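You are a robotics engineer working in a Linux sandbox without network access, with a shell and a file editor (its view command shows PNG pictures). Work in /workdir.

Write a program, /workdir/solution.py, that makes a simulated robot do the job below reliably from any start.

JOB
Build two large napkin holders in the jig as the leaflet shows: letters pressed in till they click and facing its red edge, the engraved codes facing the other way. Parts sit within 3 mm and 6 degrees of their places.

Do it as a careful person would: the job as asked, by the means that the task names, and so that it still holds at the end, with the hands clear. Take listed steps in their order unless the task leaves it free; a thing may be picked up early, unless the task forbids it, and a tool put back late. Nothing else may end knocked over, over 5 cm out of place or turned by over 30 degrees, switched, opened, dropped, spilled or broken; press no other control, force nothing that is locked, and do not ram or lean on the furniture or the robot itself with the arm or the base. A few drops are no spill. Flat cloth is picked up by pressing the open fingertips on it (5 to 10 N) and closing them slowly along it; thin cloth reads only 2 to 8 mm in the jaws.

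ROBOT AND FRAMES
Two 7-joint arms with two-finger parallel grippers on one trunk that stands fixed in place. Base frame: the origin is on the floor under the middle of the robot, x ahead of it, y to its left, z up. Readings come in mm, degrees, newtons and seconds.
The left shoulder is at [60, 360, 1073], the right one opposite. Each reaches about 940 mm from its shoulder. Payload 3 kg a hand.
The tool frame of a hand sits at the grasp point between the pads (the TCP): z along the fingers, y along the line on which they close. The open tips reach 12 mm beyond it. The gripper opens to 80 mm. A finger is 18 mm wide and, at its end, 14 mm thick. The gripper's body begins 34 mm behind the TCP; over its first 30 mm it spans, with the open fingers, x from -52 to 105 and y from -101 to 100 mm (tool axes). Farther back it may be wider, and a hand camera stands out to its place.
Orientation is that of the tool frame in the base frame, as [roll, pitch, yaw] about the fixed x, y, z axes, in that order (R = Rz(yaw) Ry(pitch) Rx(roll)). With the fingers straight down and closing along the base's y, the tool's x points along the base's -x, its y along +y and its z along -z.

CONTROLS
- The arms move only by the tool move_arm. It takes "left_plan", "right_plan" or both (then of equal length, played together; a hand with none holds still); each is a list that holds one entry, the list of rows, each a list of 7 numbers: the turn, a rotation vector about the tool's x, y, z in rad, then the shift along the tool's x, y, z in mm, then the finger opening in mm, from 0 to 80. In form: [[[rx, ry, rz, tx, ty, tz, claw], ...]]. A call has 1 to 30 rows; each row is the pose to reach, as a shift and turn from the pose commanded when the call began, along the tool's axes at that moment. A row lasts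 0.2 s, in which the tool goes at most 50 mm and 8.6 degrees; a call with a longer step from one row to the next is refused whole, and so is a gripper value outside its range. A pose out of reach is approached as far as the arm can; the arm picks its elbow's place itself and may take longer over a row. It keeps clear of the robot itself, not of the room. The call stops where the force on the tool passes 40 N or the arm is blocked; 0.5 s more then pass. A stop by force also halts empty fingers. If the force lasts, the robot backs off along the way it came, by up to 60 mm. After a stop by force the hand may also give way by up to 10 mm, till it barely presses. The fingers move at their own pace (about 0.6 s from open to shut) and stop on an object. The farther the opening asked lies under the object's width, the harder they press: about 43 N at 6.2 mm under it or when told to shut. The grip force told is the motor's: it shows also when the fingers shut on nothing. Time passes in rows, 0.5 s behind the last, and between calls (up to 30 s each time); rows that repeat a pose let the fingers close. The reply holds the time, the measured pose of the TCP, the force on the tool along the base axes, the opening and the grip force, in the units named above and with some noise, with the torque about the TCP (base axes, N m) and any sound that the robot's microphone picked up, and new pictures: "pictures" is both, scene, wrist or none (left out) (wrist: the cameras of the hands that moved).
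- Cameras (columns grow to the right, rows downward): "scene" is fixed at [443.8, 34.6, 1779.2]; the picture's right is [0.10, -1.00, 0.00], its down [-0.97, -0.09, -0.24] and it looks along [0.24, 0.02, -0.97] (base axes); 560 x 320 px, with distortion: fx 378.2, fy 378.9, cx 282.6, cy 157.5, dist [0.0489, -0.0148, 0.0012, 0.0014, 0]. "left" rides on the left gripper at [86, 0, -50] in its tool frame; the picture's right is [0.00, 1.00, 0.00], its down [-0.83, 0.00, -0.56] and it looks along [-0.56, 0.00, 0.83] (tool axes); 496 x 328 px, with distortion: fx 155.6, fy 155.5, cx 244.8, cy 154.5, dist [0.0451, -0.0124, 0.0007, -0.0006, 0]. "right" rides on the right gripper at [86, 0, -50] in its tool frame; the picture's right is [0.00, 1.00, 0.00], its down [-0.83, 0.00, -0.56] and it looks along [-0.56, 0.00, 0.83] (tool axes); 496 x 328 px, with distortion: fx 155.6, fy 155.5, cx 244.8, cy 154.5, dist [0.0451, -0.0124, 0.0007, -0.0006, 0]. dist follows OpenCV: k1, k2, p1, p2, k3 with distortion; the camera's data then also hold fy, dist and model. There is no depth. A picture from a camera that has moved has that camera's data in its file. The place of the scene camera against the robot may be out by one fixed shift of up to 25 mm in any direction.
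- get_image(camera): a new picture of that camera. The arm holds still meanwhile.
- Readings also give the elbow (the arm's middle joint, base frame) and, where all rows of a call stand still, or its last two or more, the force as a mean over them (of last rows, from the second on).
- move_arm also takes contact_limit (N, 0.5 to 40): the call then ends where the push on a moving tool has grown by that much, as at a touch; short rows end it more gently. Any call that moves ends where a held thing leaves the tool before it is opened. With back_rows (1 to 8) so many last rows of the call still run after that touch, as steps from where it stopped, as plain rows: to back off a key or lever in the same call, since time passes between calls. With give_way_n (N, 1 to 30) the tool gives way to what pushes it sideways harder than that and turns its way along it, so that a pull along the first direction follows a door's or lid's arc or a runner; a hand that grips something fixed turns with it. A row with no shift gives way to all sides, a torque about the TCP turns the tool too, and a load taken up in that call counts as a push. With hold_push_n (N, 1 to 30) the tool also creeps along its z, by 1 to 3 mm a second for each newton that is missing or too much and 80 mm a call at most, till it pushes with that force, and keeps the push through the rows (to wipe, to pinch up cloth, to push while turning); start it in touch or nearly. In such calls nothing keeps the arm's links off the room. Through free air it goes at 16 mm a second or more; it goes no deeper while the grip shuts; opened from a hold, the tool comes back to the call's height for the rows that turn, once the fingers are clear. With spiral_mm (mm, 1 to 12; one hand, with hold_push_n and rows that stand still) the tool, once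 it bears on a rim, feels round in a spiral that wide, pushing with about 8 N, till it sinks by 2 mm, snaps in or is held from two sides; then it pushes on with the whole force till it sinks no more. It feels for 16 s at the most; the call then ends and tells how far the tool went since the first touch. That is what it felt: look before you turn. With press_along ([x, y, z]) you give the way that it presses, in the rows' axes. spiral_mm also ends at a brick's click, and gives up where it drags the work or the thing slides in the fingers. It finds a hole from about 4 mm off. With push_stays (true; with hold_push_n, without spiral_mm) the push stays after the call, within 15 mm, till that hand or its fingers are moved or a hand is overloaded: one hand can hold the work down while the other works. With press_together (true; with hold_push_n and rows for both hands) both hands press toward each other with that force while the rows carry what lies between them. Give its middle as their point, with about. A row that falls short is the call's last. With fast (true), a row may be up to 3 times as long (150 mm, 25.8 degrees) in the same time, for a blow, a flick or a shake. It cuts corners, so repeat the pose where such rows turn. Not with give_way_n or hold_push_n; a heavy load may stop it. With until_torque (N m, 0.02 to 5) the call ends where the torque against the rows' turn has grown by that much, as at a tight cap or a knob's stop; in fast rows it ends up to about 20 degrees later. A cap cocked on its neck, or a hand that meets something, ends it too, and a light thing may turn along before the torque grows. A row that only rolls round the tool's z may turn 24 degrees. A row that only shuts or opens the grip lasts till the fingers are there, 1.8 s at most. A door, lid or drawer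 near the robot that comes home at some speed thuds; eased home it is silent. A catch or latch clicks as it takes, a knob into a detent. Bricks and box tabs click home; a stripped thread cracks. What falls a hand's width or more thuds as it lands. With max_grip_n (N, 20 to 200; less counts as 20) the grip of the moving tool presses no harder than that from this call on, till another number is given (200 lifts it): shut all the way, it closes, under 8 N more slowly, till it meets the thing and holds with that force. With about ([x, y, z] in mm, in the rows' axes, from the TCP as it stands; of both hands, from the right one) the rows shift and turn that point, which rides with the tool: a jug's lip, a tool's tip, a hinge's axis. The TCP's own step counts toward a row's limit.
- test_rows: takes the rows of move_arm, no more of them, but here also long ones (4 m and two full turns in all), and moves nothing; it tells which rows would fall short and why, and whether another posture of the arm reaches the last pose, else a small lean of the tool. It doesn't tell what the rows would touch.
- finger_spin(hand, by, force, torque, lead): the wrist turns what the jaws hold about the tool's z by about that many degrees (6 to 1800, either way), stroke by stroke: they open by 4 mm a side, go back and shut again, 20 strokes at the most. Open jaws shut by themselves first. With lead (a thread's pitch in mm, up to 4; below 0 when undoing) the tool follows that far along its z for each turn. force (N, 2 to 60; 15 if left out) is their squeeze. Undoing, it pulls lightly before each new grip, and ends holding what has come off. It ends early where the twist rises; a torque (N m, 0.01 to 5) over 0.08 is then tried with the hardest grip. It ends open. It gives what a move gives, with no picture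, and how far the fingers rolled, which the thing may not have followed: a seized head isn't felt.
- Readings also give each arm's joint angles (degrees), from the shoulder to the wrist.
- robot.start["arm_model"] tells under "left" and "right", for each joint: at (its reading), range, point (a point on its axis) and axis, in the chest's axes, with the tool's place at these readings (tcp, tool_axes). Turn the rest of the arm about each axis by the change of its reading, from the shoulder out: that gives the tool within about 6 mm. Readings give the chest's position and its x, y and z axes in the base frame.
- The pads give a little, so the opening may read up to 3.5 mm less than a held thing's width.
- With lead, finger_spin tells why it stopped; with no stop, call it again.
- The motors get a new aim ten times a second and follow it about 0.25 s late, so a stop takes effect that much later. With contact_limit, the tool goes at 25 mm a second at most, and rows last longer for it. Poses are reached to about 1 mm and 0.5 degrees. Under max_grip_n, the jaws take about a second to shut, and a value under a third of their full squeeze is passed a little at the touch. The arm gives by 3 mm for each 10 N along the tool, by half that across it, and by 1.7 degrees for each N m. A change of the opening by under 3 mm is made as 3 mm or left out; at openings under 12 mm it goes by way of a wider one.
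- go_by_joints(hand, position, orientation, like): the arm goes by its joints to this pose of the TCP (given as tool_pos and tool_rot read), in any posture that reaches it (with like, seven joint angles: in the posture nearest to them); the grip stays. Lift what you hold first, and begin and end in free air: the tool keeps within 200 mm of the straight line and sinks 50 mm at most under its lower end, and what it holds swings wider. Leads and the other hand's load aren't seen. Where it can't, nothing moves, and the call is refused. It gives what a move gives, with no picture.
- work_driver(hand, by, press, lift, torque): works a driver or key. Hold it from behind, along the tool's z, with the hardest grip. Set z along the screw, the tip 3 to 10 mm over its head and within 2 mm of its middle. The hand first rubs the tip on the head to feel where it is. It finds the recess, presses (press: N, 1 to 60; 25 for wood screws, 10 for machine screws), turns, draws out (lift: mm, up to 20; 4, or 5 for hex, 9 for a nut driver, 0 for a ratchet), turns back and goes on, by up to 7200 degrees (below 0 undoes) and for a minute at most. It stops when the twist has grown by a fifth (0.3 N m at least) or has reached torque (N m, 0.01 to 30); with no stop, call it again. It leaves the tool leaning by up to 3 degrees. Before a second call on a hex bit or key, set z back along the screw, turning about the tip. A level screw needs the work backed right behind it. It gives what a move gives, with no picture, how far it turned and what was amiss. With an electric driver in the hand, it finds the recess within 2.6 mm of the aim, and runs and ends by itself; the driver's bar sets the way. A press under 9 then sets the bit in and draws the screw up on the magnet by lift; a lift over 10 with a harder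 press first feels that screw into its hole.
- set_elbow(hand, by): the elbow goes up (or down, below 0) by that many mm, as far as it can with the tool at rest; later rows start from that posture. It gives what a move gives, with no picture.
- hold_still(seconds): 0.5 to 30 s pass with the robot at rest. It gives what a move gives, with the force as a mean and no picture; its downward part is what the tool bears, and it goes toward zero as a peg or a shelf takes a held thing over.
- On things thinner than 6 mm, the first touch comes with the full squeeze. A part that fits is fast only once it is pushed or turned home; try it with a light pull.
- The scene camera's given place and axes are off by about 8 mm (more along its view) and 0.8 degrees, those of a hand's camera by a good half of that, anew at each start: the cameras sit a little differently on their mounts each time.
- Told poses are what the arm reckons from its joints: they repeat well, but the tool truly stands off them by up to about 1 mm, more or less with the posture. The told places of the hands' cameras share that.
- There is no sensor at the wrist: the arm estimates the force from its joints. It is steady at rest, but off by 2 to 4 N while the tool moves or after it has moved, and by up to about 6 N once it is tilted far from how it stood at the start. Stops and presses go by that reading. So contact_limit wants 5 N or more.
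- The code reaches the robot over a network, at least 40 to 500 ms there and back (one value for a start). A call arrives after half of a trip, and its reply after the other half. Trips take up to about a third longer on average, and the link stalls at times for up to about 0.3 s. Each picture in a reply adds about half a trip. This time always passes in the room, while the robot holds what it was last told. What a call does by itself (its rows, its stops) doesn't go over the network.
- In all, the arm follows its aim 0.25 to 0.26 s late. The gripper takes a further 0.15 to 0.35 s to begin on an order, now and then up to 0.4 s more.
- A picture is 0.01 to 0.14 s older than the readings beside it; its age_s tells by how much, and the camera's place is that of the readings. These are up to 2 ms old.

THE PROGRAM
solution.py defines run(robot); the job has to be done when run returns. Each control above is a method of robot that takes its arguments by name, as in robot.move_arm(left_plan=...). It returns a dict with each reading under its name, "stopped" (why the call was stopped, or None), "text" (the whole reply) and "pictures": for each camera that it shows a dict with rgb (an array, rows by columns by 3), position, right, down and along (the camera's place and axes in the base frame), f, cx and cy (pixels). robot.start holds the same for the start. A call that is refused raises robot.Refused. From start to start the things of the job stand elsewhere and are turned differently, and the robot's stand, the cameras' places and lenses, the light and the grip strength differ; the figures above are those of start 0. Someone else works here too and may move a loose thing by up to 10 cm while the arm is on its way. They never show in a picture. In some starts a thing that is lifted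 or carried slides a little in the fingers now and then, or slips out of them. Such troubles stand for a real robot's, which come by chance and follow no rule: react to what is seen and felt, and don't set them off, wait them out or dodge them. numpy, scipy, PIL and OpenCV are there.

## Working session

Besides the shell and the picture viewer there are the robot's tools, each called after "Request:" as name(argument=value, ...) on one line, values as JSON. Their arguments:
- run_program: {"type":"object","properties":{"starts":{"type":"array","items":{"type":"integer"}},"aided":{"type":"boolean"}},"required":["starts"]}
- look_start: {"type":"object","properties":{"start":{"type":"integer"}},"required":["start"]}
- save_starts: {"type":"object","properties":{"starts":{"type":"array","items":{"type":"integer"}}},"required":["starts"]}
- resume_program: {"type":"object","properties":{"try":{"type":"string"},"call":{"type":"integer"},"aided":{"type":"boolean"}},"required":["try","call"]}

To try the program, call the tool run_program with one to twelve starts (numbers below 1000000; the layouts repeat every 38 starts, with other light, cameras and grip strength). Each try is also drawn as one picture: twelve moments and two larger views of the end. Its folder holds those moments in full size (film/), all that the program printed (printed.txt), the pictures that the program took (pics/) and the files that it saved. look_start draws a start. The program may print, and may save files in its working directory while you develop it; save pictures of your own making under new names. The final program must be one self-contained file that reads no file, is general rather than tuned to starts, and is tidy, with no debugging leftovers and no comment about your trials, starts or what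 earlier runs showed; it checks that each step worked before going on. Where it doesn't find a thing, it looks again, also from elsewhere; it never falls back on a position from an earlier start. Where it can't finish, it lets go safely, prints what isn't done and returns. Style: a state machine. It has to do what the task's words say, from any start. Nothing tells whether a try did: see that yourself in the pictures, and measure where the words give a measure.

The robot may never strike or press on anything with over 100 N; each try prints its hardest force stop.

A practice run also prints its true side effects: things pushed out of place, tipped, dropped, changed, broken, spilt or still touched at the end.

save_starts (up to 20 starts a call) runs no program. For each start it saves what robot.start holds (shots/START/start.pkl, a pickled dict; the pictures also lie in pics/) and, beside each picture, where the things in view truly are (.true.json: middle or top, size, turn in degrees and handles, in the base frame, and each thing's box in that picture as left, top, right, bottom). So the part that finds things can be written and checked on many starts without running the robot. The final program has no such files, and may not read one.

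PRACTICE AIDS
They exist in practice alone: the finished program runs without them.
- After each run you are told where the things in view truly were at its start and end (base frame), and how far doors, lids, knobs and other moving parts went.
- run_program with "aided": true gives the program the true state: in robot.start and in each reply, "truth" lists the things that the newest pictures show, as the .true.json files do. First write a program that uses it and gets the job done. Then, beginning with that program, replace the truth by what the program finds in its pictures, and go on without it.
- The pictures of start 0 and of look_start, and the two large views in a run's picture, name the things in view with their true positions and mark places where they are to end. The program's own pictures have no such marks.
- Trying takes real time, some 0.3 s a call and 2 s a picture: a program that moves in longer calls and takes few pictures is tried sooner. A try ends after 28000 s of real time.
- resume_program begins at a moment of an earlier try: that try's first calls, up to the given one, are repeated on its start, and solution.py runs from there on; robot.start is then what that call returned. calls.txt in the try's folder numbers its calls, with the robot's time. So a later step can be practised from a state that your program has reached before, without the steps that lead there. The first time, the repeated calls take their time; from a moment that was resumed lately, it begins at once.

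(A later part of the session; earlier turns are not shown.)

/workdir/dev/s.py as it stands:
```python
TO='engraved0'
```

```bash
cd /workdir; cat src/5_chars.py; cat dev/all.py; cat dev/dbg.py; cat dev/mk.sh
```

```text
    # ------------------------------------------------------------ the characters

    def backing(self, behind=0.0):
        """The helper's pose with its open fingers astride the plate's inner top corner, the rear one against the plate."""
        u = apply(inv(self.pocket), self.plate[:3, 3])[0]
        corner = self.pocket @ shift(u - self.out * 67, self.backstop + behind, FOOT_THICKNESS - SHOULDER + 46.5)
        return corner @ turn('xz', (42, -self.out * 67)) @ turn('xz', (180, 90)) @ shift(0, -self.arm.sign * 4.9, -12)

    def standby(self):
        return shift(0, self.out * 120, 90) @ self.backing()

    def ready_helper(self):
        helper = self.helper
        self.backstop = THICKNESS / 2 - SLOT_V + 0.5
        helper.grip(28)
        helper.repose(helper.staging, self.standby(), WRIST_INWARD)
        helper.move(at_height(self.standby(), 980), self.standby())

    def back_plate(self):
        """Sets the helper's fingers astride the plate, so that it stands upright and can be pushed on."""
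        helper = self.helper
        helper.move(shift(0, self.out * 25, 45) @ self.backing(), self.backing() @ shift(0, 0, -20))
        helper.move(self.backing(), step=5)
        helper.grip(13)
        note('fork', helper.opening)
        for _ in range(0 if self.pressed else 2):
            self.plate = self.see_plate(self.arm.look(), (-1, 1.5))
            lean = self.lean(self.plate)
            self.backstop += 1.65 * np.clip(lean - 0.3, -2, 2.5) if abs(lean) > 0.7 else -1.0
            helper.move(self.backing(), step=1)
            if lean > 0.7:
                break

    def free_plate(self):
        helper = self.helper
        helper.grip(28)
        helper.move(self.backing() @ shift(0, 0, -20), shift(0, self.out * 25, 45) @ self.backing(), self.standby())

    def turning_place(self):
        """Where the wrist has room to turn over between the tray and the plate."""
        return 560, self.place(70, -140, 0)[1, 3], 920

    def lean(self, plate):
        """How far the plate's top leans toward the red edge."""
        return to_vector(inv(self.slot(-SLOT_V)) @ plate)[0]

    def see_plate(self, view, leans=(None,), behind=0.0):
        """The standing plate as this view of the arm's camera shows it, sought at these leans."""
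        holes = DRILLED.holes[[hole for c in CHARACTERS if c not in self.pressed for hole in c.holes]]
        spread = (1, 0.5, 0.15, 1.5, 0.4, 1.5) if self.pressed else (1, 0.7, 1, 2, 2, 2)
        base = shift(0, SHOULDER, -THICKNESS / 2)
        fits = []
        for lean in leans:
            guess = self.plate @ base @ shift(0, 0, -behind) @ turn('x', 0 if lean is None else lean - self.lean(self.plate)) @ inv(base)
            guess = Fit(DRILLED, [view], guess, (1, 0.02, 0.02, 1, 0.02, 1), 10, above_foot, holes[:0]).pose
            fits.append(Fit(DRILLED, [view], guess, spread, 4, above_foot, holes))
        fit = max(fits, key=lambda fit: fit.share + fit.holes / 10)
        note('plate', to_vector(inv(self.pocket @ shift(0, -SLOT_V - THICKNESS / 2, FOOT_THICKNESS - SHOULDER) @ UPRIGHT) @ fit.pose), fit.holes, fit.share)
        return fit.pose

    def pick(self, character):
        """Takes the character from its rails."""
        arm, shape = self.arm, character.shape
        _, v, _, tilt = character.pinch
        pinch = arm.pinch(*character.pinch)
        camera = apply(pinch, (86, 0, -50))
        place = self.place(*character.tray, TRAY_TOP)
        arm.grip(0)
        views = []
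        for spot in ((0, 32, 62), (0, 75, 62)) if character.digit else ((0, 0, 125), (0, 45, 110)):
            arm.travel(place @ shift(*(spot - camera)) @ pinch, 0 if views else 870)
            views.append(arm.look())
            if len(views) == 1:
                score, pose = views[0].search(shape, place, 12, range(-24, 25, 6), 2.0)[0]
                place = Fit(shape, views, pose, FLAT).pose
        fit = Fit(shape, views, place, LYING[:5] + (2,))
        note(character.name, desc(inv(self.place(*character.tray, TRAY_TOP)) @ fit.pose), score, fit.share)
        if fit.share < 0.55:
            raise Failed(f'the {character.name} is not on its rails')
        place = self.touch(levelled(fit.pose), 0 if character.digit else v, tilt)
        arm.grip(character.width + (17 if shape is LETTER_K else 11))
        arm.move(raised(place, 8) @ pinch)
        arm.settle(place @ pinch, (0.35, 0.35, 0.2))
        arm.grip(character.width - 0.55)
        error = to_vector(pinch @ inv(arm.pose) @ place)
        arm.grip(0, 20)
        note('grip', error, arm.opening, arm.robot.gf[arm.side])
        arm.expect(character.width, character.name)
        self.held = self.gripped = inv(pinch) @ shift(0, *error[4:])
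        arm.move(raised(arm.aim, 30), step=15)

    def put_back(self, character):
        """Lays the held character on its rails."""
        arm = self.arm
        place = self.place(*character.tray, TRAY_TOP) @ inv(self.held)
        arm.travel(raised(place, 8), 870)
        arm.lean(raised(place, 0.3), 1)
        arm.grip(character.width + 9)
        arm.move(raised(arm.aim, 30))

    def check_hold(self, character, view):
        """Checks that the character is still near where it was gripped, and notes where it is."""
        arm = self.arm
        arm.expect(character.width, character.name)
        pose = arm.pose @ self.gripped
        if character.digit:
            pin = pose @ character.pin @ turn('x', -90)
            quality, seen = view.search(PIN, pin, 5, (0,), 5.0)[0]
            seen = seen @ inv(pin) @ pose
        else:
            fit = Fit(character.shape, [view], pose, FLAT, 10)
            quality, seen = fit.share, fit.pose
        error = to_vector(inv(pose) @ seen)
        note('in hand', error[2:], quality, arm.opening)
        if quality < 0.4 or np.abs(error[2:]).max() > 1.3:
            raise Failed(f'the {character.name} has slid in the fingers')
        self.held = self.gripped @ shift(error[3], 0, error[5])

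    def presented(self, character, w, u=0.0, v=0.0):
        """The arm's pose with the held character's face that far from the plate at its upper pin."""
        pitch, yaw = character.askew
        askew = character.pin @ turn('xy', (-pitch, yaw)) @ inv(character.pin)
        return self.plate @ shift(*character.seat) @ shift(u, v, w) @ askew @ inv(self.held)

    def press_character(self, character):
        """Takes the held character to the plate and presses it in till it clicks."""
        arm = self.arm
        arm.turn_up(self.turning_place())
        arm.move(self.presented(character, 70))
        self.plate = self.see_plate(arm.look(), (-2, 0.5, 3))
        arm.move(self.presented(character, 50))
        self.back_plate()
        clicks = arm.clicks
        for u, v in OFFSETS(character):
            arm.move(self.presented(character, 30), step=8)
            view = arm.look()
            self.check_hold(character, view)
            self.plate = self.see_plate(view, (-0.5, 1.5))

            def pose_at(w):
                return self.presented(character, w, u, v)

            arm.grip(0, 20 if character.beside else 200)
            arm.settle(pose_at(12.5), 0.3)
            note('before', u, v, truths(arm)[-1:])
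            rest = arm.force
            arm.lean(pose_at(8.5), 1)
            if not character.beside:
                self.push(pose_at, 6.5, rest, 26)
            elif self.hang(character, pose_at, rest):
                self.press_home(character, rest)
                break
            if arm.clicks > clicks:
                arm.lean(pose_at(5.5))
                arm.grip(character.width + 9)
                break
            arm.move(pose_at(14), step=3)
        else:
            raise Failed(f'the {character.name} did not find its holes')
        arm.move(shift(*12 * self.plate[:3, 2]) @ arm.aim, step=3)
        if arm.clicks == clicks:
            raise Failed(f'the {character.name} did not click')
        self.pressed.append(character)

    def hang(self, character, pose_at, rest):
        """Pushes the held character lightly. True if it is then deep enough to stay in its holes."""
        arm, w = self.arm, 6.0
        for _ in range(3):
            arm.lean(pose_at(w), 1)
            force = (rest - arm.force)[0]
            plate = self.see_plate(arm.look(), (-2, 0), 0.5)
            depth = apply(inv(plate) @ arm.pose @ self.held, (*character.pin[:2, 3], 0))[2]
            note('hang', w, 'force', force, 'kin', apply(inv(self.plate) @ arm.pose @ self.held, (*character.pin[:2, 3], 0))[2], 'depth', depth)
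            if depth < 7.2 or force > 4:
                break
            w -= min(depth - 6, 2.5)
        return depth < (7.8 if character.digit else 8)

    def press_home(self, character, rest):
        """Lets go of the hung character and at once presses on it with the right fingertip."""
        arm, out = self.arm, self.plate[:3, 2]
        opening = character.width + 4.5
        tilt = -33 if character.digit else 5
        tips = self.plate @ shift(*character.seat) @ shift(2, 2.5 if character.digit else 0) @ turn('y', 4) @ arm.pinch(-opening / 2 - 13, 0, 0, tilt)

        def pose_at(w):
            return shift(*w * out) @ tips

        back = shift(*out * (12 - apply(inv(self.plate), apply(arm.aim, (9 if character.digit else -9, 0, 12)))[2])) @ arm.aim
        t = arm.robot.t
        arm.play([arm.aim, back, back, *line(back, pose_at(12)), pose_at(12), pose_at(7), pose_at(5.5)], opening)
        note('hung', arm.robot.t - t, arm.opening)
        self.push(pose_at, 4, rest, 32)
        arm.lean(pose_at(5.5), 3)

    def withdraw(self):
        """Takes both hands away from the plate and turns the arm's hand down again."""
        arm = self.arm

        def back_to(w):
            return shift(*self.plate[:3, 2] * max(w - apply(inv(self.plate), arm.aim[:3, 3])[2], 0)) @ arm.aim

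        arm.move(back_to(55))
        if gap(self.helper.aim, self.standby())[0] > 20:
            self.free_plate()
        arm.move(back_to(80))
        note('end', truths(arm))
        arm.turn_down(self.turning_place())

    def push(self, pose_at, start, rest, limit):
        """Goes toward the plate step by step, till a click or that force. Gives the last step's w."""
        arm = self.arm
        clicks, trace = arm.clicks, []
        for w in np.arange(start, -25, -1.5):
            moved = arm.play([pose_at(w)] * 3)
            trace.append('%.0f' % (rest - arm.force)[0])
            if not moved or arm.clicks > clicks or (rest - arm.force)[0] > limit:
                break
        note('push', *trace, 'w', w, 'click' * (arm.clicks > clicks), arm.stopped or '')
        return w


def OFFSETS(character):
    return (0, 0.3), (0, 1.4), (0, -0.8), (1.2, 0.3), (-1.2, 0.3)
def character(k,c):
    for attempt in range(6):
        try: k.pick(c)
        except Failed as e:
            note('PICK FAILED',c.name,e); k.arm.aim=k.arm.pose; k.arm.grip(60); k.arm.move(raised(k.arm.aim,40)); return
        try: k.press_character(c)
        except Failed as e: note('CHAR FAILED',c.name,e); k.arm.aim=k.arm.pose
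        k.withdraw()
        if c in k.pressed or k.arm.claw>0 or k.arm.opening<5: return
        k.put_back(c)
def main(robot):
    if 'STATE' in globals(): kits=restore(robot)
    else:
        arms=L,R=Arm(robot,'left'),Arm(robot,'right')
        for a in arms: a.park(); a.grip(80)
        jig=survey(L)
        kits=Kit(L,R,jig),Kit(R,L,jig); kits[0].other,kits[1].other=kits[1],kits[0]
    S=[]
    for i,k in enumerate(kits): S+=[(f'cal{i}',k.calibrate),(f'pocket{i}',k.measure_pocket),(f'foot{i}',k.lay_foot)]
    for i,k in enumerate(kits): S+=[(f'drilled{i}',k.stand_drilled)]
    for i,k in enumerate(kits): S+=[(f'ready{i}',k.ready_helper)]+[(f'{c.name[0]}{i}',lambda k=k,c=c: character(k,c)) for c in CHARACTERS]+[(f'dismiss{i}',lambda k=k:(k.arm.park(),k.helper.park()))]
    for i,k in enumerate(kits): S+=[(f'engraved{i}',k.stand_engraved)]
    names=[n for n,_ in S]
    for n,f in S[names.index(globals().get('FROM','cal0')):]:
        checkpoint(n,kits)
        if n==globals().get('TO'): break
        f()


# ---- debug
import pickle, base64
np.set_printoptions(precision=2,suppress=True,linewidth=200)
def desc(p): return np.r_[p[:3,3],Rotation.from_matrix(p[:3,:3]).as_euler('xyz',degrees=True)]
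def extra(text):
    return ' | '.join(l for l in text.split('\n') if l.strip() and not any(l.startswith(k) for k in ('stops so far','time_s','left_','right_','chest','left joints','right joints')))
LOG=[]; CHECK={}; CALLS=[0]; OUT=[]
def note(*a): OUT.append(f'[{CALLS[0]},{len(LOG)-1}] '+' '.join('%.2f'%x if isinstance(x,float) else str(x) for x in a))
class Counting:
    def __init__(s,r): s.r=r; s.start=r.start; s.Refused=r.Refused
    def __getattr__(s,n):
        def call(**k):
            reply=getattr(s.r,n)(**k); CALLS[0]+=1; s.last=reply
            if 'time_s' in reply and n!='get_image': s.t=reply['time_s']; s.gf={h:reply[h+'_gripper_force'] for h in ('left','right')}
            t=extra(reply.get('text',''))
            if n!='get_image' and t and 'changed by as much' not in t and t!='heard: snap': note('  !',n,t[:200])
            return reply
        return call
_look=Arm.look
def look(self):
    v=_look(self); reply=self.robot.last
    LOG.append(dict(side=self.side,cam=dict(reply['pictures'][self.side]),pose=self.pose,w=self.opening,mount=self.mount,told=v.told,truth=reply.get('truth'),call=CALLS[0],q=self.joints))
    v.idx=len(LOG)-1; v.truth=reply.get('truth') or []
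    return v
Arm.look=look
def truths(a,names=('digit','letter')): return [(t['name'][-5:],t['centre'],t['yaw'],t['tilt']) for t in a.look().truth if any(n in t['name'] for n in names) and t['centre'][2]>765]
_move=Arm.move
def move(self,*t,**k):
    try: return _move(self,*t,**k)
    except Failed:
        note('MOVE FAILED target',desc(t[-1]),'at',desc(self.pose),'q',self.joints); raise
Arm.move=move
def checkpoint(name,kits):
    CHECK[name]=(CALLS[0],[dict(kit={n:v for n,v in vars(k).items() if n not in('arm','helper','other','pressed')},pressed=[c.name for c in k.pressed],arm={n:getattr(k.arm,n) for n in ('mount','aim','claw','camera','posture')}) for k in kits])
    note('==',name)
def restore(robot):
    robot.start['pictures']={h:dict(position=[0,0,0],right=[1,0,0],down=[0,1,0],along=[0,0,1]) for h in ('left','right')}
    arms=L,R=Arm(robot,'left'),Arm(robot,'right'); CALLS[0],S=pickle.loads(base64.b64decode(STATE))
    kits=[Kit(a,b,np.eye(4)) for a,b in ((L,R),(R,L))]; kits[0].other,kits[1].other=kits[1],kits[0]
    for k,s in zip(kits,S):
        vars(k).update(s['kit']); vars(k.arm).update(s['arm']); k.pressed=[c for c in CHARACTERS if c.name in s['pressed']]
    return kits
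def run(robot):
    try: main(Counting(robot)); print('ALL DONE')
    except Failed as e: note('FAILED',e); print(*[o[:200] for o in OUT[-3:]],sep='\n')
    finally:
        pickle.dump(LOG,open('log.pkl','wb')); pickle.dump(CHECK,open('check.pkl','wb')); open('notes.txt','w').write('\n'.join(OUT)+'\n')
#!/bin/bash
# mk.sh N file : solution.py from src/1..N + debug + file
cd /workdir; cat src/[1-$1]_*.py dev/dbg.py "${@:2}" > solution.py; python3 -m py_compile solution.py && echo ok
```

```bash
cd /workdir; grep -l "left the tool" runs/*/notes.txt 2>/dev/null | head -40; echo; grep -H "left the tool" runs/*/notes.txt | cut -c1-150 | head -30; cat dev/clear.py; cat dev/ik.py; cat dev/lib.py; cat dev/rs.py; cat dev/sum1.py; nproc
```

```text
runs/035_start36/notes.txt
runs/037_start11/notes.txt
runs/037_start36/notes.txt
runs/037_start5/notes.txt
runs/039_start11/notes.txt
runs/039_start5/notes.txt
runs/041_start12/notes.txt
runs/047_start20/notes.txt
runs/048_start20/notes.txt
runs/049_start20/notes.txt
runs/050_start20/notes.txt
runs/050_start27/notes.txt
runs/051_start20/notes.txt
runs/052_start27/notes.txt
runs/059_start27/notes.txt
runs/062_start0/notes.txt
runs/062_start9/notes.txt
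runs/063_start1/notes.txt
runs/063_start9/notes.txt
runs/066_start9/notes.txt
runs/067_start10/notes.txt
runs/067_start13/notes.txt
runs/067_start19/notes.txt
runs/067_start3/notes.txt
runs/067_start4/notes.txt
runs/067_start8/notes.txt

runs/035_start36/notes.txt:[293,50]   ! move_arm heard: thud | stopped in row 3 (left hand): the held thing left the tool; the commanded pose is now t
runs/035_start36/notes.txt:[293,50] FAILED the left arm did not get to its pose (stopped in row 3 (left hand): the held thing left the tool; the comma
runs/037_start11/notes.txt:[259,50]   ! go_by_joints heard: thud | stopped (left hand): the held thing left the tool; the commanded pose is now the me
runs/037_start11/notes.txt:[259,50] FAILED the left arm was stopped (stopped (left hand): the held thing left the tool; the commanded pose is now the 
runs/037_start36/notes.txt:[319,57]   ! go_by_joints heard: thud | stopped (left hand): the held thing left the tool; the commanded pose is now the me
runs/037_start36/notes.txt:[319,57] FAILED the left arm was stopped (stopped (left hand): the held thing left the tool; the commanded pose is now the 
runs/037_start5/notes.txt:[159,37]   ! move_arm stopped in row 2 (right hand): the held thing left the tool; the commanded pose is now the measured on
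runs/037_start5/notes.txt:[159,37] FAILED the right arm did not get to its pose (stopped in row 2 (right hand): the held thing left the tool; the comm
runs/039_start11/notes.txt:[70,21]   ! move_arm stopped in row 8 (left hand): the held thing left the tool; the commanded pose is now the measured one
runs/039_start11/notes.txt:[70,21] lost the left arm did not get to its pose (stopped in row 8 (left hand): the held thing left the tool; the commande
runs/039_start11/notes.txt:[139,36]   ! go_by_joints heard: thud | stopped (left hand): the held thing left the tool; the commanded pose is now the me
runs/039_start11/notes.txt:[139,36] lost the left arm was stopped (stopped (left hand): the held thing left the tool; the commanded pose is now the me
runs/039_start11/notes.txt:[159,40]   ! move_arm stopped in row 3 (left hand): the held thing left the tool; the commanded pose is now the measured on
runs/039_start11/notes.txt:[159,40] lost the left arm did not get to its pose (stopped in row 3 (left hand): the held thing left the tool; the command
runs/039_start11/notes.txt:[177,44]   ! move_arm stopped in row 3 (left hand): the held thing left the tool; the commanded pose is now the measured on
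runs/039_start11/notes.txt:[177,44] lost the left arm did not get to its pose (stopped in row 3 (left hand): the held thing left the tool; the command
runs/039_start5/notes.txt:[145,37]   ! move_arm stopped in row 3 (left hand): the held thing left the tool; the commanded pose is now the measured one
runs/039_start5/notes.txt:[145,37] lost the left arm did not get to its pose (stopped in row 3 (left hand): the held thing left the tool; the commande
runs/041_start12/notes.txt:[310,115]   ! move_arm stopped in row 7 (right hand): the held thing left the tool; the commanded pose is now the measured 
runs/047_start20/notes.txt:[539,82]   ! move_arm stopped in row 7 (left hand): the held thing left the tool; the commanded pose is now the measured on
runs/047_start20/notes.txt:[539,82] FAILED the left arm did not get to its pose (stopped in row 7 (left hand): the held thing left the tool; the comma
runs/048_start20/notes.txt:[320,15]   ! move_arm stopped in row 4 (left hand): the held thing left the tool; the commanded pose is now the measured on
runs/048_start20/notes.txt:[320,15] FAILED the left arm did not get to its pose (stopped in row 4 (left hand): the held thing left the tool; the comma
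runs/049_start20/notes.txt:[62,16]   ! move_arm heard: thud | stopped in row 4 (left hand): the held thing left the tool; the commanded pose is now th
runs/050_start20/notes.txt:[72,19]   ! move_arm stopped in row 8 (left hand): the held thing left the tool; the commanded pose is now the measured one
runs/050_start20/notes.txt:[127,28]   ! move_arm stopped in row 2 (left hand): the held thing left the tool; the commanded pose is now the measured on
runs/050_start20/notes.txt:[302,63]   ! move_arm stopped in row 10 (right hand): the held thing left the tool; the commanded pose is now the measured 
runs/050_start27/notes.txt:[56,16]   ! move_arm heard: thud | stopped in row 9 (left hand): the held thing left the tool; the commanded pose is now th
runs/050_start27/notes.txt:[164,32]   ! move_arm heard: thud | stopped in row 9 (left hand): the held thing left the tool; the commanded pose is now t
runs/051_start20/notes.txt:[239,55]   ! move_arm stopped in row 4 (left hand): the held thing left the tool; the commanded pose is now the measured on
exec(open('/workdir/dev/lib.py').read())
from scipy.spatial import cKDTree, ConvexHull
def surf(corners,step=4.0):
    corners=np.array(corners,float); h=ConvexHull(corners); out=[]
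    for s in h.simplices:
        a,b,c=corners[s]; n=int(max(np.linalg.norm(b-a),np.linalg.norm(c-a),np.linalg.norm(c-b))/step)+1
        i,j=np.mgrid[:n+1,:n+1]; m=i+j<=n; out.append(a+np.outer(i[m]/n,b-a)+np.outer(j[m]/n,c-a))
    p=np.vstack(out); _,k=np.unique(np.round(p/step*1.2),axis=0,return_index=True); return np.vstack([p[k],corners])
def bx(x,y,z): return [(a,b,c) for a in x for b in y for c in z]
def fingers(o):
    P=[]
    for s in (-1,1):
        P.append(surf(bx((-9,9),(s*o/2,s*(o/2+14)),(-9,12)),2))
        P.append(surf(bx((-9.5,9.5),(s*(o/2+7),s*(o/2+14)),(-9,))+bx((-12,12),(s*(o/2+12),s*(o/2+31)),(-36,)),3))
    return np.vstack(P)
BODY=surf(bx((-20,20),(-101,101),(-34,))+bx((-31,31),(-101,101),(-100,-107)))
BLOCK=surf(bx((-52,-29),(-17,17),(-44,-81)))
CAM=np.vstack([surf([(x,y,z) for x,z in ((94,-49),(111,-70),(94,-83),(77,-62)) for y in (-12,12)]),surf(bx((25,90),(-6,6),(-62,-78)))])
LINK=surf([(43*np.cos(a),43*np.sin(a),z) for a in np.arange(16)*np.pi/8 for z in (-107,-260)],6)
PARTS=dict(body=BODY,block=BLOCK,cam=CAM,link=LINK)
def hand(o): return np.vstack([fingers(o),BODY,BLOCK,CAM,LINK])
def boxdist(p,lo,hi):
    d=np.maximum(np.array(lo)-p,p-np.array(hi)); return np.where((d<0).all(1),d.max(1),np.linalg.norm(np.maximum(d,0),axis=1)).min()
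class FakeRobot:
    start=pickle.load(open('/workdir/shots/36/start.pkl','rb'))
L,R=Arm(FakeRobot,'left'),Arm(FakeRobot,'right')
LAYOUTS=[(505,-45),(505,-95),(505,105),(505,5),(555,-45),(555,-95),(555,105),(555,5),(555,55),(605,-45),(605,-95),(605,105),(605,5),(605,55),(655,-45),(655,5),(655,55)]
SEATS=dict(K=(-20.32,24.74),N=(19.27,24.47),f=(-0.73,-20.9),l=(-23.12,-20.84),r=(21.9,-20.84))
def tipgrip(arm,u,v,d,t): return by_corner(shift(u,v,-d)@arm.hand(0,t),1 if t<0 else -1) if t else shift(u,v,-d)@arm.hand(0,0)@shift(0,0,-12)
exec(open('/workdir/dev/clear.py').read())
from scipy.optimize import least_squares
ST=FakeRobot.start
def fk(side,q,all_=False):
    m=ST['arm_model'][side]; T=shift(*ST['chest position']); pts=[]
    for p,ax,q0,qi in zip(m['point'],m['axis'],m['at'],q):
        pts.append(apply(T,p))
        T=T@shift(*p)@from_vector(np.r_[np.array(ax)*(qi-q0),0,0,0])@shift(*-np.array(p))
    E=shift(*m['tcp']); E[:3,:3]=Rotation.from_matrix(np.array(m['tool_axes']).T).as_matrix()
    return (T@E,np.array(pts)) if all_ else T@E
RNG=np.array(ST['arm_model']['left']['range'])
def ik(side,pose,q0,w=0.01):
    q0=np.array(q0,float)
    def r(q):
        v=to_vector(inv(pose)@fk(side,q)); return np.r_[v[:3]*3,v[3:],w*(q-q0)]
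    s=least_squares(r,np.clip(q0,RNG[:,0]+1,RNG[:,1]-1),bounds=(RNG[:,0],RNG[:,1]))
    return s.x,np.linalg.norm(s.fun[:6])
import glob,pickle,json,sys
from PIL import Image, ImageDraw
exec(''.join(open(f).read() for f in sorted(glob.glob('/workdir/src/[1-9]_*.py'))))
np.set_printoptions(precision=2,suppress=True,linewidth=170)
def overlay(view,items,s=3,box_=None,gain=1.3):
    im=Image.fromarray(np.clip(view.rgb*255*gain*(0.75+.25*view.free[...,None]),0,255).astype(np.uint8)); im=im.resize((im.width*s,im.height*s),Image.BICUBIC); d=ImageDraw.Draw(im); allp=[]
    for shape,pose in items:
        for p in view.project(apply(pose,np.vstack([shape.points,shape.holes]))):
            x,y=(p+.5)*s; d.ellipse([x-1,y-1,x+.5,y+.5],fill=(0,255,255))
            if p[0]>-500: allp.append((x,y))
    if box_ is True and allp:
        a=np.array(allp); lo=np.maximum(a.min(0)-20*s,0); hi=np.minimum(a.max(0)+20*s,im.size); im=im.crop((*lo.astype(int),*hi.astype(int)))
    return np.array(im)
def show(rows,f='/workdir/v/a.png'):
    R=[]
    for r in rows:
        H=max(i.shape[0] for i in r); R.append(np.hstack([np.pad(i,((0,H-i.shape[0]),(0,2),(0,0))) for i in r]))
    W=max(i.shape[1] for i in R); Image.fromarray(np.vstack([np.pad(i,((0,2),(0,W-i.shape[1]),(0,0))) for i in R])).save(f)
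def desc(p): return np.r_[p[:3,3],Rotation.from_matrix(p[:3,:3]).as_euler('xyz',degrees=True)]
def loadlog(run):
    d=glob.glob(f'/workdir/runs/{run}*')[0]; return pickle.load(open(d+'/log.pkl','rb'))
def mkview(l,mount=None): return View(l['cam'],l.get('told',camera_pose(l['cam'])),l['mount'] if mount is None else mount,l['pose'],l['w'])
def flat(view,plane,half,s,gain=1.4,step=10,pts=None):
    im,_=view.flatten(view.rgb,plane,half,s); im=Image.fromarray(np.clip(im*255*gain,0,255).astype(np.uint8)); d=ImageDraw.Draw(im); cx,cy=im.width//2,im.height//2
    if step:
        for u in range(-int(half[0])//step*step,int(half[0])+1,step):
            for v in range(-int(half[1])//step*step,int(half[1])+1,step):
                r=1.5 if u==0 or v==0 else .6; d.ellipse([cx+u*s-r,cy-v*s-r,cx+u*s+r,cy-v*s+r],fill=(0,255,255))
            if u%(2*step)==0: d.text((cx+u*s,2),str(u),fill=(255,255,0))
        for v in range(-int(half[1])//step*step,int(half[1])+1,step):
            if v%(2*step)==0: d.text((2,cy-v*s),str(v),fill=(255,255,0))
    if pts is not None:
        for p in pts: d.ellipse([cx+p[0]*s-.8,cy-p[1]*s-.8,cx+p[0]*s+.8,cy-p[1]*s+.8],fill=(255,0,255))
    return np.array(im)
import sys,glob,pickle,base64
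d=glob.glob(f'/workdir/runs/{sys.argv[1]}*')[0]; C=pickle.load(open(d+'/check.pkl','rb'))[sys.argv[2]]
open('/workdir/dev/s.py','w').write(f'STATE={base64.b64encode(pickle.dumps(C))!r}\nFROM={sys.argv[2]!r}\nTO={(sys.argv[3:] or [None])[0]!r}\n'); print(d.split('/')[-1],C[0])
import sys,glob,re
for d in sorted(glob.glob(f'/workdir/runs/{sys.argv[1]}*')):
    print('##',d[-12:]); line=''
    for l in open(d+'/notes.txt'):
        m=re.match(r'\[(\d+),(-?\d+)\] (.*)',l)
        if not m: continue
        t=m[3]
        if t.startswith('=='): 
            if line.count(' ')>1: print(line)
            line=t[3:]+':'
        elif t.startswith('before'): a=t.split(); line+=' |%s(%.1f,%.1f)'%(m[2],float(a[1]),float(a[2]))
        elif t.startswith('hang'): a=t.split(); line+=' %.0fN %.1f/%.1f'%(float(a[3]),float(a[5]),float(a[7]))
        elif t.startswith('push'): line+=' P'+t.split(' w ')[0].split()[-1]+('c' if 'click' in t else '-')
        elif t.startswith('hung'): line+=' H'+t.split()[1][:3]
        elif 'FAILED' in t: line+=' '+t[:70]
        elif t.strip().startswith('!'): line+=' '+t.strip()[:60]
        elif t.startswith('refused'): line+=' REFUSED'
    print(line)
2
```

View /workdir/start0/pics/000_scene.png

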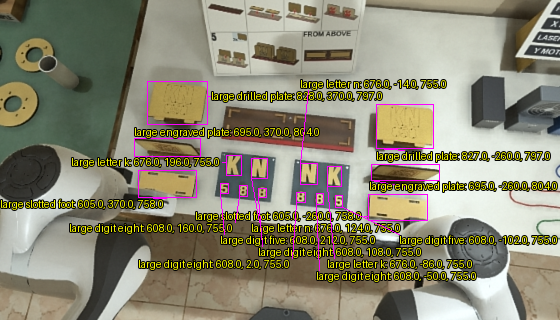

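```bash
cd /workdir; ls runs/067_start3; for s in 3 4 8 10 13 19; do echo "## $s"; grep -n -B3 -A1 -E "left the tool|has slid" runs/067_start$s/notes.txt | cut -c1-170 | head -12; done; echo; grep -h "in hand" runs/06[3-7]*/notes.txt | awk '{gsub(/[\[\]]/," "); if ($5>1.5||$5<-1.5||$6>1.3||$6<-1.3||$7>1.3||$7<-1.3||$8>1.3||$8<-1.3) print}' | head -20
```

```text
calls.txt
check.pkl
film
film.png
log.pkl
notes.txt
pics
printed.txt
solution.py
## 3
91-[439,75] plate [ 0.24 -0.12  0.18 -1.07  1.48 -1.41] 3 0.99
92-[443,75] fork 13.30
93-[445,76] in hand [-5.21  1.42  2.26 -0.  ] 0.41 24.10
94:[445,76] CHAR FAILED K the K has slid in the fingers
95-[450,77] end [('ter k', [718.0, 171.0, 827.0], -91.0, 79), ('eight', [780.0, 174.0, 785.0], -90.0, 90), (' five', [780.0, 152.0, 785.0], -90.0, 90), ('eight', [780.0, 
96:[456,77]   ! move_arm stopped in row 4 (left hand): the held thing left the tool; the commanded pose is now the measured one
97-[465,79] K [  4.03 -11.45   0.34  -0.07  -0.09  -6.39] 0.97 0.96
## 4
105-[488,81] plate [-0.39 -0.29  0.02 -1.21  0.07  0.21] 2 0.91
106-[492,81] fork 13.30
107-[494,82] in hand [ 0.2  -0.09 -1.98 -0.  ] 0.71 37.40
108:[494,82] CHAR FAILED N the N has slid in the fingers
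109-[499,83] end [('ter k', [829.0, 121.0, 830.0], -90.0, 90), ('ter n', [766.0, 83.0, 829.0], -89.0, 90), ('eight', [829.0, 124.0, 785.0], -90.0, 90), (' five', [829.0, 
110:[503,83]   ! move_arm heard: thud | stopped in row 6 (left hand): the held thing left the tool; the commanded pose is now the measured one
111-[503,83] MOVE FAILED target [731.07  74.55 870.   180.    -5.    -0.32] at [730.2  74.4 870.2 179.9  -4.9  -0.3] q [   8.8   44.5   18.3   86.   -19.6   47.9 -145.9]
112:[503,83] FAILED the left arm did not get to its pose (stopped in row 6 (left hand): the held thing left the tool; the commanded pose is now the measured one)
## 8
144-[642,102] right 8 [ 0.35  0.08 -0.54 -0.1  -0.07  0.39] 0.78 0.84
145-[644,102] touch 0.36 [-1.9 -0.5  7.1]
146-[652,102] grip [ 0.1   0.09 -0.16  0.06 -0.1  -0.01] 17.80 19.00
147:[655,102]   ! go_by_joints heard: thud | stopped (right hand): the held thing left the tool; the commanded pose is now the measured one
148:[655,102] CHAR FAILED right 8 the right arm was stopped (stopped (right hand): the held thing left the tool; the commanded pose is now the measured one)
149-[656,102]   ! move_arm heard: thud
## 10
37-[222,45] held [ 0.46  0.31 -0.25  0.02 -0.18 -0.25] 0.52 7
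38-[227,46] held [-0.12  0.16  0.04  0.02  0.1  -0.06] 0.53 6
39-[234,47] held [-0.28 -0.23  0.36  0.23  0.06 -0.18] 0.82 8
40:[238,47]   ! move_arm heard: thud | stopped in row 7 (right hand): the held thing left the tool; the commanded pose is now the measured one
41-[238,47] MOVE FAILED target [ 782.97 -189.45 1010.    180.     34.73  -90.01] at [ 783.1 -190.  1009.9  179.9   34.9  -89.9] q [  15.1   38.1  -13.2   76.8   46.3   70
42:[238,47] FAILED the right arm did not get to its pose (stopped in row 7 (right hand): the held thing left the tool; the commanded pose is now the measured one)
## 13
77-[382,68] right 8 [ 0.11  1.09  0.04  0.31  0.   -0.08] 0.91 0.93
78-[384,68] touch -0.38 [-2.2  1.5  3.9]
79-[390,68] grip [-0.1   0.09 -0.06 -0.3  -0.09  0.01] 17.80 18.10
80:[394,68]   ! move_arm stopped in row 6 (left hand): the held thing left the tool; the commanded pose is now the measured one
81-[394,68] MOVE FAILED target [ 696.4   -22.83  789.15 -179.91  -62.16    2.86] at [695.3 -22.7 790.4 179.9 -62.4   3. ] q [  32.3   50.4    3.4   93.7 -119.3   39.8  -3
82:[394,68] CHAR FAILED right 8 the left arm did not get to its pose (stopped in row 6 (left hand): the held thing left the tool; the commanded pose is now the measured o
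83-[397,69] end [('eight', [780.0, 23.0, 785.0], -90.0, 90), (' five', [780.0, 1.0, 785.0], -90.0, 90)]
## 19
196-[768,133] hang 6.00 force 5.80 kin 8.30 depth 8.33
197-[769,133] CHAR FAILED 5 the 5 did not find its holes
198-[774,134] end [('ter k', [680.0, 71.0, 830.0], -91.0, 90), ('ter n', [679.0, 32.0, 830.0], -91.0, 90), ('eight', [680.0, 74.0, 785.0], -91.0, 90), (' five', [679.0, 5
199:[779,134]   ! move_arm stopped in row 3 (right hand): the held thing left the tool; the commanded pose is now the measured one
200-[779,134] MOVE FAILED target [ 517.4  -203.27  780.46  180.     24.      0.17] at [ 517.4 -203.5  780.3  180.    24.     0.2] q [  -6.6   32.7   23.1  121.8   -7.7   
201:[779,134] FAILED the right arm did not get to its pose (stopped in row 3 (right hand): the held thing left the tool; the commanded pose is now the measured one)

 277,55  in hand  -0.   0.2  0.2  0.90 17.80
 326,61  in hand  -0.   0.  -0.4  0.86 17.80
 386,69  in hand  -0.   0.   0.2  0.88 17.90
 435,76  in hand  -0.3  -0.02 -0.29  0.85 25.60
 486,82  in hand   0.04 -0.06 -0.37  0.83 37.40
 501,86  in hand  -0.26  0.04 -1.61  0.74 37.40
 541,91  in hand  -0.39  0.07 -0.19  0.87 37.60
 276,55  in hand  0.  0.  0.2  0.91 17.60
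 293,55  in hand   0.   0.  -0.4  0.89 17.80
 346,61  in hand   0.   0.2 -0.4  0.89 17.80
 357,65  in hand   0.  -0.2 -1.   0.90 17.80
 368,69  in hand   0.  -0.2 -1.   0.89 17.80
 380,73  in hand   0.  -0.2 -1.   0.89 17.80
 389,76  in hand   0.  -0.2 -1.4  0.88 17.80
 401,79  in hand   0.  -0.2 -1.4  0.88 17.80
 412,83  in hand   0.  -0.2 -1.4  0.88 17.80
 423,86  in hand   0.  -0.4 -1.4  0.88 17.80
 432,89  in hand   0.  -0.4 -1.6  0.88 17.80
 474,94  in hand   0.   0.  -0.2  0.87 17.80
 525,101  in hand  -0.  -0.  -0.2  0.88 17.80
```

```bash
cd /workdir; ls -lt dev | head -12; for f in q4 q5 q6; do echo "--- $f"; cat dev/$f.py; done; cat dev/n.sh
```

```text
total 56468
-rw-r--r-- 1 agent agent      521 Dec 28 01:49 f2.py
-rw-r--r-- 1 agent agent      468 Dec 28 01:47 q6.py
-rw-r--r-- 1 agent agent      783 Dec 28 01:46 q5.py
-rw-r--r-- 1 agent agent     1487 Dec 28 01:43 f1.py
-rw-r--r-- 1 agent agent     1861 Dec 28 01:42 sum4.py
-rw-r--r-- 1 agent agent      472 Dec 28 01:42 v2.py
-rw-r--r-- 1 agent agent     1770 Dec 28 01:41 sum3.py
-rw-r--r-- 1 agent agent     1180 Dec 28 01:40 sum2.py
-rw-r--r-- 1 agent agent      910 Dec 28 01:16 sum1.py
-rw-r--r-- 1 agent agent     1360 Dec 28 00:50 all.py
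-rw-r--r-- 1 agent agent       15 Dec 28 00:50 s.py
--- q4
exec(open('/workdir/dev/ik.py').read())
arm=L; k=Kit(R,L,shift(755,5,748)@AHEAD); k.foot=raised(k.pocket,9); k.plate=k.slot(-SLOT_V); k.backstop=-19.5
def at(p,o): return shift(*np.array(p)-o[:3,3])@o
H=hand(30)[::7]; PL=np.array([(-9,y,z) for y in (-117,117) for z in (0,115)])
def flip(name,A,qa,B,qb,pts=H):
    a,ea=ik('left',A,qa); b,eb=ik('left',B,qb); T=[fk('left',a+(b-a)*t) for t in np.linspace(0,1,21)]
    P=np.vstack([apply(t,pts) for t in T]); tcp=np.array([t[:3,3] for t in T])-A[:3,3]
    print(name,a.round(),b.round(),'%.1f %.1f'%(ea,eb),'tcp',tcp.min(0).round(),tcp.max(0).round(),'all',P.min(0).round(),P.max(0).round())
D=lambda y=0,t=0,l=0:AHEAD@arm.hand(y,t,l)
PARK=at((430,370,1000),D(45)); print(ik('left',PARK,WRIST_DOWN)[0].round())
for S in ((560,220,1010),(540,150,1010),(560,300,1010)):
    flip('plate',at(S,D(0,5)),(20,20,-15,120,20,40,-170),at(S,D(0,95)),WRIST_AHEAD,np.vstack([H,PL]))
    flip('watch',at(S,D(45)),WRIST_DOWN,at(S,D(0,70)),WRIST_AHEAD)
    flip('back',at(S,D(45)),WRIST_DOWN,at(S,k.backing()),(22,45,8,90,62,22,85))
for y in (-25,75,175):
    S=(560,y,920)
    flip('digit',at(S,D(0,-28)),WRIST_DOWN,at(S,D(0,62)),WRIST_AHEAD)
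    flip('K',at(S,D(0,9)),WRIST_DOWN,at(S,D(0,99)),WRIST_AHEAD)
print(RNG)
--- q5
exec(open('/workdir/dev/ik.py').read())
np.set_printoptions(precision=0,suppress=True,linewidth=200)
print(RNG.T)
for F,cy in [(505,105),(505,-95),(555,105),(605,55),(605,-95),(655,55),(655,-45),(655,-55),(605,-105)]:
    jig=shift(F+200.5,cy,748)@AHEAD; arm=L; out=-1
    plate=jig@shift(out*315,-110.5-THICKNESS/2,56)@UPRIGHT
    plate=plate@shift(0,0,-THICKNESS)@turn('y',180)
    s=''
    for lean in (35,):
      in_hand=shift(out*48,PLATE_TOP-8,-THICKNESS/2)@inv(UPRIGHT)@arm.hand(90,0,lean)
      for q7 in (110,-200):
        q,e=ik('left',plate@in_hand,(0,30,0,110,0,50,q7),0.003); s+=f' | {q} {e:.1f}'
      slot=jig@shift(out*95,SLOT_V-THICKNESS/2,9-SHOULDER)@UPRIGHT
      q,e=ik('left',slot@in_hand,(20,40,0,80,30,50,-80),0.003); s+=f' || {q} {e:.1f}'
    print(F,cy,s)
--- q6
exec(open('/workdir/dev/clear.py').read())
F,cy=555,5; jig=shift(F+200.5,cy,748)@AHEAD
for c in CHARACTERS[3:]:
  for v,t in ((c.pinch[1],c.pinch[3]),(-6.4,5),(-2,9),(-6,5),(-9,5)):
    place=jig@shift(c.tray[0],c.tray[1],TRAY_TOP); p=place@R.pinch(c.pinch[0],v,c.pinch[2],t)
    pts=apply(inv(jig)@p,hand(40)); m=pts[:,2]<113
    q=apply(inv(jig)@p,[(105,0,-64),(111,0,-70)])
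    print(c.name,v,t,'gap to plate face',round(-25.05-pts[m,1].max(),1),q[:,1:]+(25.05,0))
#!/bin/bash
# n.sh RUN [exclude regex] [include regex]
for d in /workdir/runs/$1*; do echo "## $(basename $d)"; grep -vE "^\S+ (${2:-XXX})" $d/notes.txt | grep -E "${3:-.}" | sed -E 's/^\[[0-9]+,([-0-9]+)\]/\1/; s/\[ +/[/g; s/ +\]/]/g; s/\.0([],])/\1/g; s/,//g; s/'"'"'//g' | tr -s ' ' | cut -c1-${W:-200}; done
```

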